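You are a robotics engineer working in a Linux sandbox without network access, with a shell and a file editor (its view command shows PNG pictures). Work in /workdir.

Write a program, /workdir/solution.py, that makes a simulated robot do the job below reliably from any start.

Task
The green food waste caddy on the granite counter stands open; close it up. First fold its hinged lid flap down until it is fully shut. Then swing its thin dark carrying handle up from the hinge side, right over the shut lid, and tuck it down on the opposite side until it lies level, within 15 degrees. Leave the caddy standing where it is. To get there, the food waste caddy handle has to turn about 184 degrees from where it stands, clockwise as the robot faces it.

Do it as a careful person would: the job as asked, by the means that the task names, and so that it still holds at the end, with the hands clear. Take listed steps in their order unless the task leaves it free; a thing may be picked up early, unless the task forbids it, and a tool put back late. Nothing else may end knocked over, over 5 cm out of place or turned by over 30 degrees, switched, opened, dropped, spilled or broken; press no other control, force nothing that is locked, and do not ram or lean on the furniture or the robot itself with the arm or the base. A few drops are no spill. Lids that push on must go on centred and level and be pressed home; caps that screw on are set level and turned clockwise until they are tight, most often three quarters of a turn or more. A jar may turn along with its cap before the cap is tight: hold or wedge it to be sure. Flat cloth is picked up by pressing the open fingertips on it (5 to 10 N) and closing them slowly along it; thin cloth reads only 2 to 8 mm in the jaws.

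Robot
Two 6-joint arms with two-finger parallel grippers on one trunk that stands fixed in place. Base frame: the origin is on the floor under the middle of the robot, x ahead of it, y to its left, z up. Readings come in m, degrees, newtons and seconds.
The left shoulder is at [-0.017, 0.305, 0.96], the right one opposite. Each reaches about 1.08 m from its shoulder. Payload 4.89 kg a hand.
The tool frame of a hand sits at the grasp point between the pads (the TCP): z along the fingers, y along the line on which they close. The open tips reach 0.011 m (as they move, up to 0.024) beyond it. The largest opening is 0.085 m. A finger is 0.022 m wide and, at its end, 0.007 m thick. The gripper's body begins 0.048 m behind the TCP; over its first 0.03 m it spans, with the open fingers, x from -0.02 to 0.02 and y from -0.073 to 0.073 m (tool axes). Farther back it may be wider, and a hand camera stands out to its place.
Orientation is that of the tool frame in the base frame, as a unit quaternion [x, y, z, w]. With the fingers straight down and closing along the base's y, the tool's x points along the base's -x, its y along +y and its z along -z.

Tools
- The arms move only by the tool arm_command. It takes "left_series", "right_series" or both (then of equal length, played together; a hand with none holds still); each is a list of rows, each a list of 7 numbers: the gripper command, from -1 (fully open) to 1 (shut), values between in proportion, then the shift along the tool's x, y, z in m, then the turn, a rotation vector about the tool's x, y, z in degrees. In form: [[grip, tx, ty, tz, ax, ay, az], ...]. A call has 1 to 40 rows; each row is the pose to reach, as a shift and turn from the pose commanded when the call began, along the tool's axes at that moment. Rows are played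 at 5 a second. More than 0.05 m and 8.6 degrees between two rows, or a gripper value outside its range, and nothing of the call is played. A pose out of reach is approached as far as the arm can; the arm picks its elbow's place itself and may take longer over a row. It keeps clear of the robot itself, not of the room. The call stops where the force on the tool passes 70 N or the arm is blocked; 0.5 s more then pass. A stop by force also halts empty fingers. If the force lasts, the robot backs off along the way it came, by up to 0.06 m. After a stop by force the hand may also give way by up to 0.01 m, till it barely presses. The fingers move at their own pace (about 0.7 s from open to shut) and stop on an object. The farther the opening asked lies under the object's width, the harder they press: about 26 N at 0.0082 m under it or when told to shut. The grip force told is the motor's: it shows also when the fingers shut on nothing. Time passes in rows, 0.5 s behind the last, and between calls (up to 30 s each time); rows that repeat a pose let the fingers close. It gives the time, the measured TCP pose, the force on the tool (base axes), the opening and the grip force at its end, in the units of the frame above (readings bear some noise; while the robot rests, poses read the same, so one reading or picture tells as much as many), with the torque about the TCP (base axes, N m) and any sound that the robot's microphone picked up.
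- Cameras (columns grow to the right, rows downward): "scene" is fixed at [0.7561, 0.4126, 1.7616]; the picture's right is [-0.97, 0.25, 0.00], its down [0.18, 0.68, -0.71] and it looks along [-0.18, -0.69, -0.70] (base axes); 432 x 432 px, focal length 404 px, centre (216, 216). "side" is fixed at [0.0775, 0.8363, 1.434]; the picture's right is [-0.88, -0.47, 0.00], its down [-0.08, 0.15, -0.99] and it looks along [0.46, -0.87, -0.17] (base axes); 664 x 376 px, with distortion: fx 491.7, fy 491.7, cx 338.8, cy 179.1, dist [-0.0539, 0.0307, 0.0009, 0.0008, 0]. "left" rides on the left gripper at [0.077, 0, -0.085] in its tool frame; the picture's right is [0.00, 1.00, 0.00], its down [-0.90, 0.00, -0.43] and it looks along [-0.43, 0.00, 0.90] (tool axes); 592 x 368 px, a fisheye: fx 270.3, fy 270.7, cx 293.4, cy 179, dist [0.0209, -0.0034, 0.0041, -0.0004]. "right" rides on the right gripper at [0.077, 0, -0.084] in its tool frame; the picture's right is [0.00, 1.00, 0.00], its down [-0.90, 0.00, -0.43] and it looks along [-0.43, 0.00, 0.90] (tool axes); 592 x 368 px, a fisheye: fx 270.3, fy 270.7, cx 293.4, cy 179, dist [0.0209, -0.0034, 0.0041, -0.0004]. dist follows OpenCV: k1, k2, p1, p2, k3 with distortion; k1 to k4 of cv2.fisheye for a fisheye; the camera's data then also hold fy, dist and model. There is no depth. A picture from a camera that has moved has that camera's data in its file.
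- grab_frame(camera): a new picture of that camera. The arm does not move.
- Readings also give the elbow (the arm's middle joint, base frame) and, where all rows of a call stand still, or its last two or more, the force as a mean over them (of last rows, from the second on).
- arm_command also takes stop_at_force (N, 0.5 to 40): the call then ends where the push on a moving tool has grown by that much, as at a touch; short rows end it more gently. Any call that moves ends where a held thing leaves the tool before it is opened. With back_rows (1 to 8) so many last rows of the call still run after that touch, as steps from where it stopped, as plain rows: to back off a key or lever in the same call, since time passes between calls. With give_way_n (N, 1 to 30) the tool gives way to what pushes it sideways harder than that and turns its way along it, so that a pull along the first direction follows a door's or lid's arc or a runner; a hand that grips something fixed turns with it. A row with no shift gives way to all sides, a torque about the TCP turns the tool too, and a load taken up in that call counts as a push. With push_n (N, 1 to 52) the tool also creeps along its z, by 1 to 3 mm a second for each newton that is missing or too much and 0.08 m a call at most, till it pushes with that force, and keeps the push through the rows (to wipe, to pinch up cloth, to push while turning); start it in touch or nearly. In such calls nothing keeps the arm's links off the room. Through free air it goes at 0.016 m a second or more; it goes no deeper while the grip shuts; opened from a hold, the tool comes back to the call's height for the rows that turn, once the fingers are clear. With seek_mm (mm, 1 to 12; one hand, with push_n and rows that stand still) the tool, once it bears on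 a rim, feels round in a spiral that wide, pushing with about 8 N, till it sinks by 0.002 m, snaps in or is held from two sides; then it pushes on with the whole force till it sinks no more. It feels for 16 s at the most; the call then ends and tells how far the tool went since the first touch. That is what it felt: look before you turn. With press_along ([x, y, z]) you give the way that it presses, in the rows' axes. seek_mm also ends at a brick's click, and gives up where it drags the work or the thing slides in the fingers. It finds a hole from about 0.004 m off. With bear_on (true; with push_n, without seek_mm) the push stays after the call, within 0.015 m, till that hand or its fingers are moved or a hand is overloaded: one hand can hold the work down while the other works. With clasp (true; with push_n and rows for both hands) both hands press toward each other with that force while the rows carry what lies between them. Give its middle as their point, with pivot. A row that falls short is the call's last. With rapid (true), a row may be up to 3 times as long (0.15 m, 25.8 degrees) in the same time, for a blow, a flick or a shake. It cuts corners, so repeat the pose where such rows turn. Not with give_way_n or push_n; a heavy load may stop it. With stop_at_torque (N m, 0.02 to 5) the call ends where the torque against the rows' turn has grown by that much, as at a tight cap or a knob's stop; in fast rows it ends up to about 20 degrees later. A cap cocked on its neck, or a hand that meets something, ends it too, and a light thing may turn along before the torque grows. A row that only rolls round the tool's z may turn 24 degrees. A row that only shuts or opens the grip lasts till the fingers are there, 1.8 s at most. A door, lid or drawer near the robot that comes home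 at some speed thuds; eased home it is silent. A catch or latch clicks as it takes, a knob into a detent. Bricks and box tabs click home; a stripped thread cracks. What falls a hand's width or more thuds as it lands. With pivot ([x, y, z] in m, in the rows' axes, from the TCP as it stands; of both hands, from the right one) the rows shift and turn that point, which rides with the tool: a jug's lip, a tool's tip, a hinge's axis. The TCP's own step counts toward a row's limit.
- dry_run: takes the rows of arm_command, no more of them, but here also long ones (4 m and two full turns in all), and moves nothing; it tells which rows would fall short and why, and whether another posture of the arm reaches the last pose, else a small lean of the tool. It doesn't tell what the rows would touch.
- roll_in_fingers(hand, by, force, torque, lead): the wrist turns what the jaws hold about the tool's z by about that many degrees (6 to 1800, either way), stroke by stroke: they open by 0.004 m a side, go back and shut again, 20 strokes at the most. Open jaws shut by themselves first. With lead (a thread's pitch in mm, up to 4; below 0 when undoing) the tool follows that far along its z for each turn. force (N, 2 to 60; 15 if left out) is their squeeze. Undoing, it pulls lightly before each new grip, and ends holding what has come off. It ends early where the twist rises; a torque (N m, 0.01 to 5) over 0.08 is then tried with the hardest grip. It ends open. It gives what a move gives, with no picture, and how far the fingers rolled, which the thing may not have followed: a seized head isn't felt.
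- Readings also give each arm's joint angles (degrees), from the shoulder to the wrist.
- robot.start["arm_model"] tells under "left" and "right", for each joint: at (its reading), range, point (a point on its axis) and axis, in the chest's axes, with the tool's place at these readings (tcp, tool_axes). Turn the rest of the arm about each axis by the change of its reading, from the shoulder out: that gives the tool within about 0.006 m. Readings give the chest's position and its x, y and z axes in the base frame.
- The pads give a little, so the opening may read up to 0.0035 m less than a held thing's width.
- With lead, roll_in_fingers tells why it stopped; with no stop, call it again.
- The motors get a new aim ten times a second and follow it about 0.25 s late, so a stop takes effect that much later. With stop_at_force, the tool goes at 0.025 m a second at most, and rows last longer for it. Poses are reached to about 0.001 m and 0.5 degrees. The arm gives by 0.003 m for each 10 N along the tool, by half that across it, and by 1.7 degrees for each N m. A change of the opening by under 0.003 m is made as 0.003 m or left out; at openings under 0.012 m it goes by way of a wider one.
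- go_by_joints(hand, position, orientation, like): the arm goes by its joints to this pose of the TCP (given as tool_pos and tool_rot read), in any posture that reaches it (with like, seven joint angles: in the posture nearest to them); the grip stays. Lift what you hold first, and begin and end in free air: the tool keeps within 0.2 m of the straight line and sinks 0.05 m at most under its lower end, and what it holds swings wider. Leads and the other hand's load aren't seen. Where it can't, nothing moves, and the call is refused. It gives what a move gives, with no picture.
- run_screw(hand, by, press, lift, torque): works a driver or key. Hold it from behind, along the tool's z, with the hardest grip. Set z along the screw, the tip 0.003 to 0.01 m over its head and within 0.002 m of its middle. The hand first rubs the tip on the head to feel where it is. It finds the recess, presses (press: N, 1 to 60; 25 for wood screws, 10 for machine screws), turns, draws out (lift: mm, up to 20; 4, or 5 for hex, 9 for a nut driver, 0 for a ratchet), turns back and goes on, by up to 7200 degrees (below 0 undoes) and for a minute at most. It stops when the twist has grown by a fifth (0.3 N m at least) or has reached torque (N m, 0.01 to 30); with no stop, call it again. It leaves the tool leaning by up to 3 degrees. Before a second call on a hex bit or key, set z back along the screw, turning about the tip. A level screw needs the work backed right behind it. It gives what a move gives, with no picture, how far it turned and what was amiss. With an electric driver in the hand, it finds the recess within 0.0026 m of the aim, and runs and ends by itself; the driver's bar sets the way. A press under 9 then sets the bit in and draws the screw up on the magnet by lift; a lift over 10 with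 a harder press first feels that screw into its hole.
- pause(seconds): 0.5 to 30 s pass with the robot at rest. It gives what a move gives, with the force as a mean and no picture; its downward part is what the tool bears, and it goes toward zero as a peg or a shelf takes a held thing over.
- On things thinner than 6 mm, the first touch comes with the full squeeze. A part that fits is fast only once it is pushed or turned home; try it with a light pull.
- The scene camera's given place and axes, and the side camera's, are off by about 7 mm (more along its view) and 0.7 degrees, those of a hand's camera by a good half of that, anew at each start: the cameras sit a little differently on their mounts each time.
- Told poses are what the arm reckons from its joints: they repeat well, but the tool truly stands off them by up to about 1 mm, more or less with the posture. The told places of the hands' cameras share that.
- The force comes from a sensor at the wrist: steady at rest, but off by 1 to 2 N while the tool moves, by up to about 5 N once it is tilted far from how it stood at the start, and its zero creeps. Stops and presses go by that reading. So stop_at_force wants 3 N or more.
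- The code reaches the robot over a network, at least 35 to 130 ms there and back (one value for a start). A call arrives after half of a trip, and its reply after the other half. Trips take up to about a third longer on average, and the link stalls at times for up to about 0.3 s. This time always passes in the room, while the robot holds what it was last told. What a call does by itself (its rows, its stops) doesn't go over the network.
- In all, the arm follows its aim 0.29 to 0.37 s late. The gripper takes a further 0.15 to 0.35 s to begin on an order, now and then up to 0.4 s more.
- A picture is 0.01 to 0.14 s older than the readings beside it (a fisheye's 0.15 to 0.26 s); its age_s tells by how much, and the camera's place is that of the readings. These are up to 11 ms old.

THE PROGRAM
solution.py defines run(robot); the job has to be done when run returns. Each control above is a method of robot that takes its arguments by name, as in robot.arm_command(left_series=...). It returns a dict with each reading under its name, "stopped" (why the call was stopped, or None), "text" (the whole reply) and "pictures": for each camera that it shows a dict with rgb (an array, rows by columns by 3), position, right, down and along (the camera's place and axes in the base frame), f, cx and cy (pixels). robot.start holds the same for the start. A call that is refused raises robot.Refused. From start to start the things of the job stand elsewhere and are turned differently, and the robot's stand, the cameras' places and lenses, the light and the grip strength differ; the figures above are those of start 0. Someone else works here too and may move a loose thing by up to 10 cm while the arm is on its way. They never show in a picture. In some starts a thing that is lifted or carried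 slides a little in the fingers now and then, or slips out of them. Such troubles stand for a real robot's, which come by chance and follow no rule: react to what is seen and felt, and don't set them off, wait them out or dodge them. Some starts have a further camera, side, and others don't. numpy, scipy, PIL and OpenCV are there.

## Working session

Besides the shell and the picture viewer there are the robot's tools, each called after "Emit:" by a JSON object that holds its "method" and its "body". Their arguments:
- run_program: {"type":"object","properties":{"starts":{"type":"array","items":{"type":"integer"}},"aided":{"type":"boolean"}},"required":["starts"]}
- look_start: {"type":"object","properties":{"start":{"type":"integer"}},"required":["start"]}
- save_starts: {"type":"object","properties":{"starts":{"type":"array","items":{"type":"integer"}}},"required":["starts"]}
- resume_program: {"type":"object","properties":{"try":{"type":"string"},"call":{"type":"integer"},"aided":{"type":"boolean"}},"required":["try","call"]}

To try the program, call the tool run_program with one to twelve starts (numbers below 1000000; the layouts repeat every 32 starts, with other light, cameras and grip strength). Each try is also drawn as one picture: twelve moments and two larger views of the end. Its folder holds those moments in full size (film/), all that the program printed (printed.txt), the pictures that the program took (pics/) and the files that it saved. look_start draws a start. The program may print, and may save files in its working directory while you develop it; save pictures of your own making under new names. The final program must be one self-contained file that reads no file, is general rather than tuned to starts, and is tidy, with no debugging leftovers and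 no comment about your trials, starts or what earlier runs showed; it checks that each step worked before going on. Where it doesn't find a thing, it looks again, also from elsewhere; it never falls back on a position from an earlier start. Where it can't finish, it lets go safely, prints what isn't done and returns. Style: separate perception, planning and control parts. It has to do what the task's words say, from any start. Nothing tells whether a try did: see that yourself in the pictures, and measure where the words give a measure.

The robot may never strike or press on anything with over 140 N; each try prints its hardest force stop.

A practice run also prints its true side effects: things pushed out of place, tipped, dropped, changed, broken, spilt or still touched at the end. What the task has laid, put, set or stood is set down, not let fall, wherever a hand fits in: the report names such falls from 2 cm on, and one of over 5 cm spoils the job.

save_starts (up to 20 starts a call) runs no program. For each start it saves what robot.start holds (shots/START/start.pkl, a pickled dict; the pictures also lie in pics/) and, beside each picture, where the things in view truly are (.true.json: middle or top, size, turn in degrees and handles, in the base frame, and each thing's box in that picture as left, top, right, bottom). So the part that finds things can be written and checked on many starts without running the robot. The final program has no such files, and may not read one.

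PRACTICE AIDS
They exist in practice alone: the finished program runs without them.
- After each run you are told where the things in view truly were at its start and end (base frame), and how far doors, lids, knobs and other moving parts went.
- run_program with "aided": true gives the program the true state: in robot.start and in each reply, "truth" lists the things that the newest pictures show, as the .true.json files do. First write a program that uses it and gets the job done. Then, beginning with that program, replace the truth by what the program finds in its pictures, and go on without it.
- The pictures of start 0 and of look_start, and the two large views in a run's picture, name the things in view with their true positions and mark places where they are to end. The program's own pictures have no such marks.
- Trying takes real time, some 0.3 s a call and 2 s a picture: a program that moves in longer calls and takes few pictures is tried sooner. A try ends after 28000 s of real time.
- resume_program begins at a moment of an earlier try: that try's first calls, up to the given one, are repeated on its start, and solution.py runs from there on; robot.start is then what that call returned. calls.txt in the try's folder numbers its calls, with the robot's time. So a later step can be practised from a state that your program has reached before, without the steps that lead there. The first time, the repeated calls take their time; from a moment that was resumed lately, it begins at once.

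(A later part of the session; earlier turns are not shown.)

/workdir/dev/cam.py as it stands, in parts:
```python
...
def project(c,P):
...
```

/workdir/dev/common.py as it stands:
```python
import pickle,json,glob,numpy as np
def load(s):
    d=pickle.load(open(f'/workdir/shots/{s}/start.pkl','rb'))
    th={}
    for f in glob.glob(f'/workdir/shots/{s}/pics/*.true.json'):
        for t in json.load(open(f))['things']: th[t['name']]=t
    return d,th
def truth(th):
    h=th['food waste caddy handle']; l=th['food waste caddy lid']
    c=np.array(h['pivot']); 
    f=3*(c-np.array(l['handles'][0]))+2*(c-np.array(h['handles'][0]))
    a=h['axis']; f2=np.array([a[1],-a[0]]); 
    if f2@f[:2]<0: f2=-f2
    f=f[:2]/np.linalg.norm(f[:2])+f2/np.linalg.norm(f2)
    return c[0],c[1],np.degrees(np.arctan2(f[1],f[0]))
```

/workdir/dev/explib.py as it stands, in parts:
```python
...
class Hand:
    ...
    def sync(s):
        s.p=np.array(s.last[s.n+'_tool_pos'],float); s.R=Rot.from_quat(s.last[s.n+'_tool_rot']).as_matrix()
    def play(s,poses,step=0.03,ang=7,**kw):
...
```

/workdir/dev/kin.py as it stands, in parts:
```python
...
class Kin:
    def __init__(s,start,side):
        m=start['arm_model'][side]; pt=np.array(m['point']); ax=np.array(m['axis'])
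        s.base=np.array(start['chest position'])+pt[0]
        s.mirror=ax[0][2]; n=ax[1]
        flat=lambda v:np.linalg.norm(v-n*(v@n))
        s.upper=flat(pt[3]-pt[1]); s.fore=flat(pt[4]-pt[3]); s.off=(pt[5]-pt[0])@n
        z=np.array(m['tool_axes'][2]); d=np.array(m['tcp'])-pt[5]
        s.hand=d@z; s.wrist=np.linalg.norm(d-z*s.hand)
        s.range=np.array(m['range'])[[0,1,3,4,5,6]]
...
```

View /tmp/m.png

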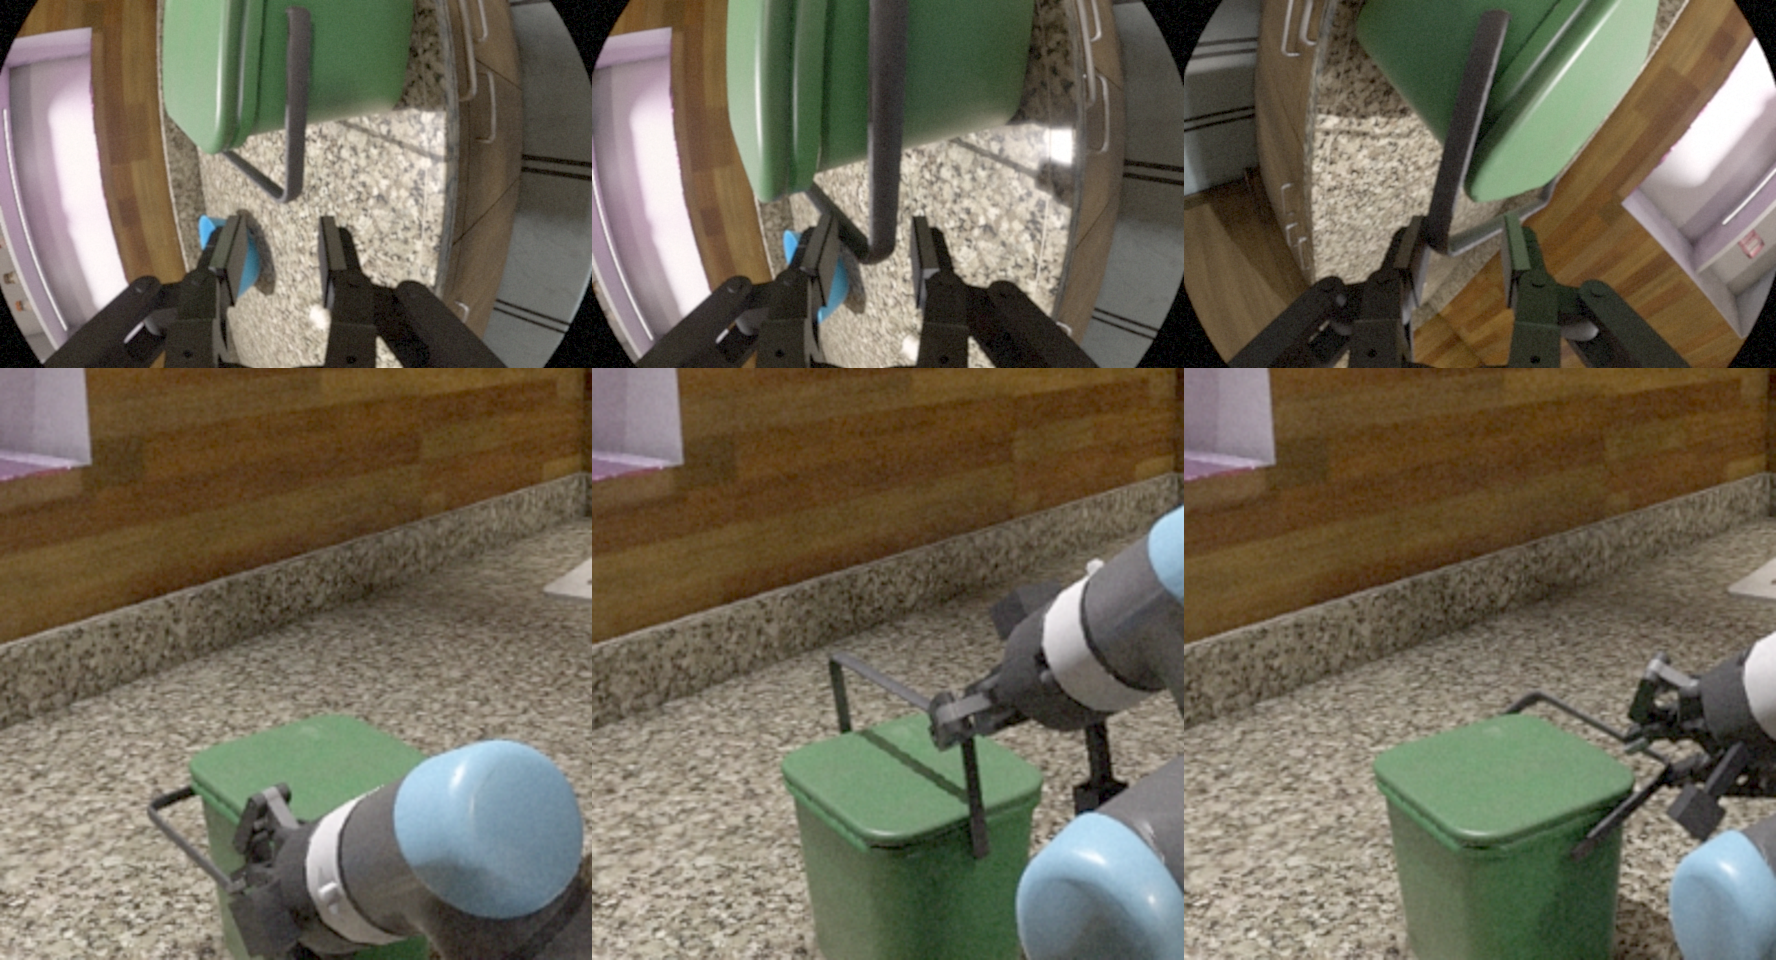

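```bash
cd /workdir/dev; cat > /tmp/g.py <<'E'
import sys; sys.path.insert(0,'/workdir/dev')
from common import *; from cam import *
import cv2
from PIL import Image
from scipy.spatial.transform import Rotation as Rot
res=[]
for s in range(32):
    d,_=load(s)
    for c in ['scene','side']:
        for h in['left','right']:
            p=np.array(d[h+'_tool_pos']);R=Rot.from_quat(d[h+'_tool_rot']).as_matrix();cam=d['pictures'][c]
            v=R.T@(p+R@[0,0,-.1]-cam['position']); D=np.linalg.norm(v); v/=D
            uv=project(cam,np.array([[0,0,.02],[0,0,-.2]])@R.T+p)
            H,W=cam['rgb'].shape[:2]
            if (uv>0).all() and (uv<[W,H]).all() and (p-cam['position'])@cam['along']>0: res.append((s,c,h,v.round(2),round(cam['f']/D)))
bx=sorted(res,key=lambda r:-abs(r[3][1])**4*r[4])[:2]; by=sorted(res,key=lambda r:-abs(r[3][0])**4*r[4])[:1]
print(bx,by)
out=[]
for (s,c,h,v,_),ax in [(b,0) for b in bx]+[(b,1) for b in by]:
    d,_=load(s);p=np.array(d[h+'_tool_pos']);R=Rot.from_quat(d[h+'_tool_rot']).as_matrix();cam=d['pictures'][c]
    a,z=np.meshgrid(np.arange(-600,600,2)*.00025,np.arange(-1240,160,2)*.00025); P=np.zeros(a.shape+(3,));P[...,ax]=a;P[...,2]=z
    uv=project(cam,P@R.T+p).astype('f4'); im=cv2.remap((255*(cam['rgb']/255.)**.5).astype('u1'),uv[...,0],uv[...,1],cv2.INTER_CUBIC)
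    for x in range(-140,150,20): cv2.line(im,(300+2*x,0),(300+2*x,700),(255,255,0) if x==0 else (0,200,255),1); cv2.putText(im,str(x),(290+2*x,695),0,.35,(255,255,255))
    for zz in range(-300,40,20): cv2.line(im,(0,620+2*zz),(600,620+2*zz),(255,255,0) if zz==0 else (0,200,255),1); cv2.putText(im,str(zz),(0,618+2*zz),0,.35,(255,255,255))
    out.append(im)
Image.fromarray(np.hstack(out)).save('/tmp/m.png')
E
python3 /tmp/g.py
```

```text
[(12, 'side', 'right', array([-0.3 ,  0.95,  0.04]), 892), (30, 'side', 'right', array([-0.43,  0.89,  0.14]), 1010)] [(26, 'side', 'left', array([ 0.98, -0.19, -0.  ]), 521)]
```

View /tmp/m.png

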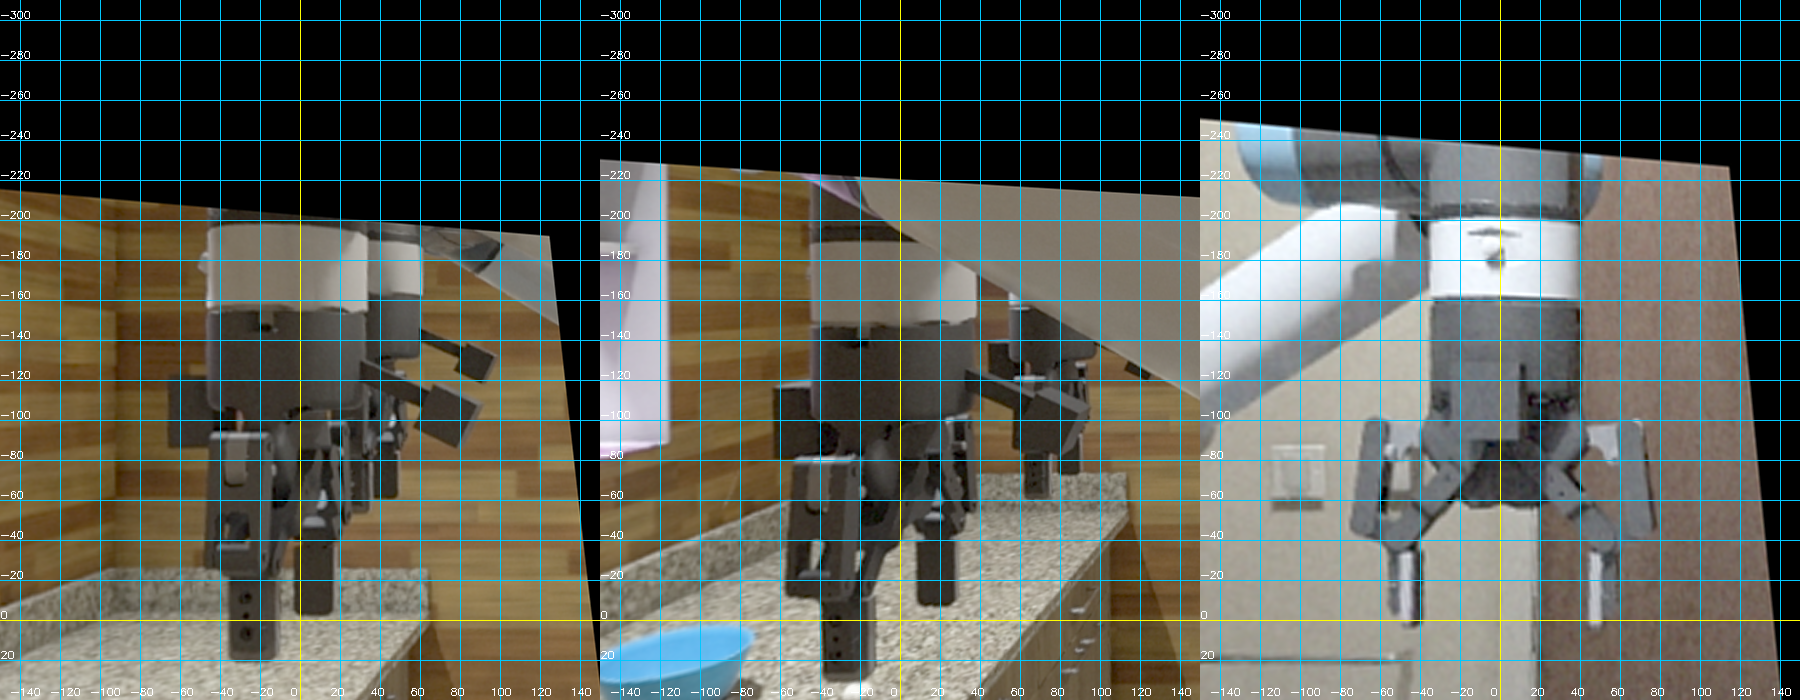

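```bash
cd /workdir/dev; cat > /tmp/g.py <<'E'
import sys; sys.path.insert(0,'/workdir/dev')
from common import *; from cam import *
import cv2
from PIL import Image
def green(rgb):
    im=cv2.GaussianBlur(rgb.astype('f4'),(0,0),0.8)
    r,g,b=im.transpose(2,0,1)
    return (g-np.maximum(r,b))/(g+25)
rows=[]
tiles=[]
for s in range(32):
    d,th=load(s); x,y,_=truth(th)
    for c in ['scene','side']:
        cam=d['pictures'][c]; uv=project(cam,np.array([x,y,1.03])); S=0.23*cam['f']/np.linalg.norm(cam['position']-[x,y,1.03])
        M=np.array([[100/S,0,100-100/S*uv[0]],[0,100/S,100-100/S*uv[1]]])
        f=green(cam['rgb']); v=np.zeros(f.shape+(3,),'u1'); v[...]=(255*(cam['rgb']/255)**.7*.6); v[f>0.03]=(255,0,0); v[f>0.06]=(255,255,0); v[f>0.12]=(0,255,0)
        tiles.append(cv2.warpAffine(v,M,(200,200)))
Image.fromarray(np.vstack([np.hstack(tiles[i:i+8]) for i in range(0,64,8)])).save('/tmp/m.png')
E
python3 /tmp/g.py
```

```text
(no output)
```

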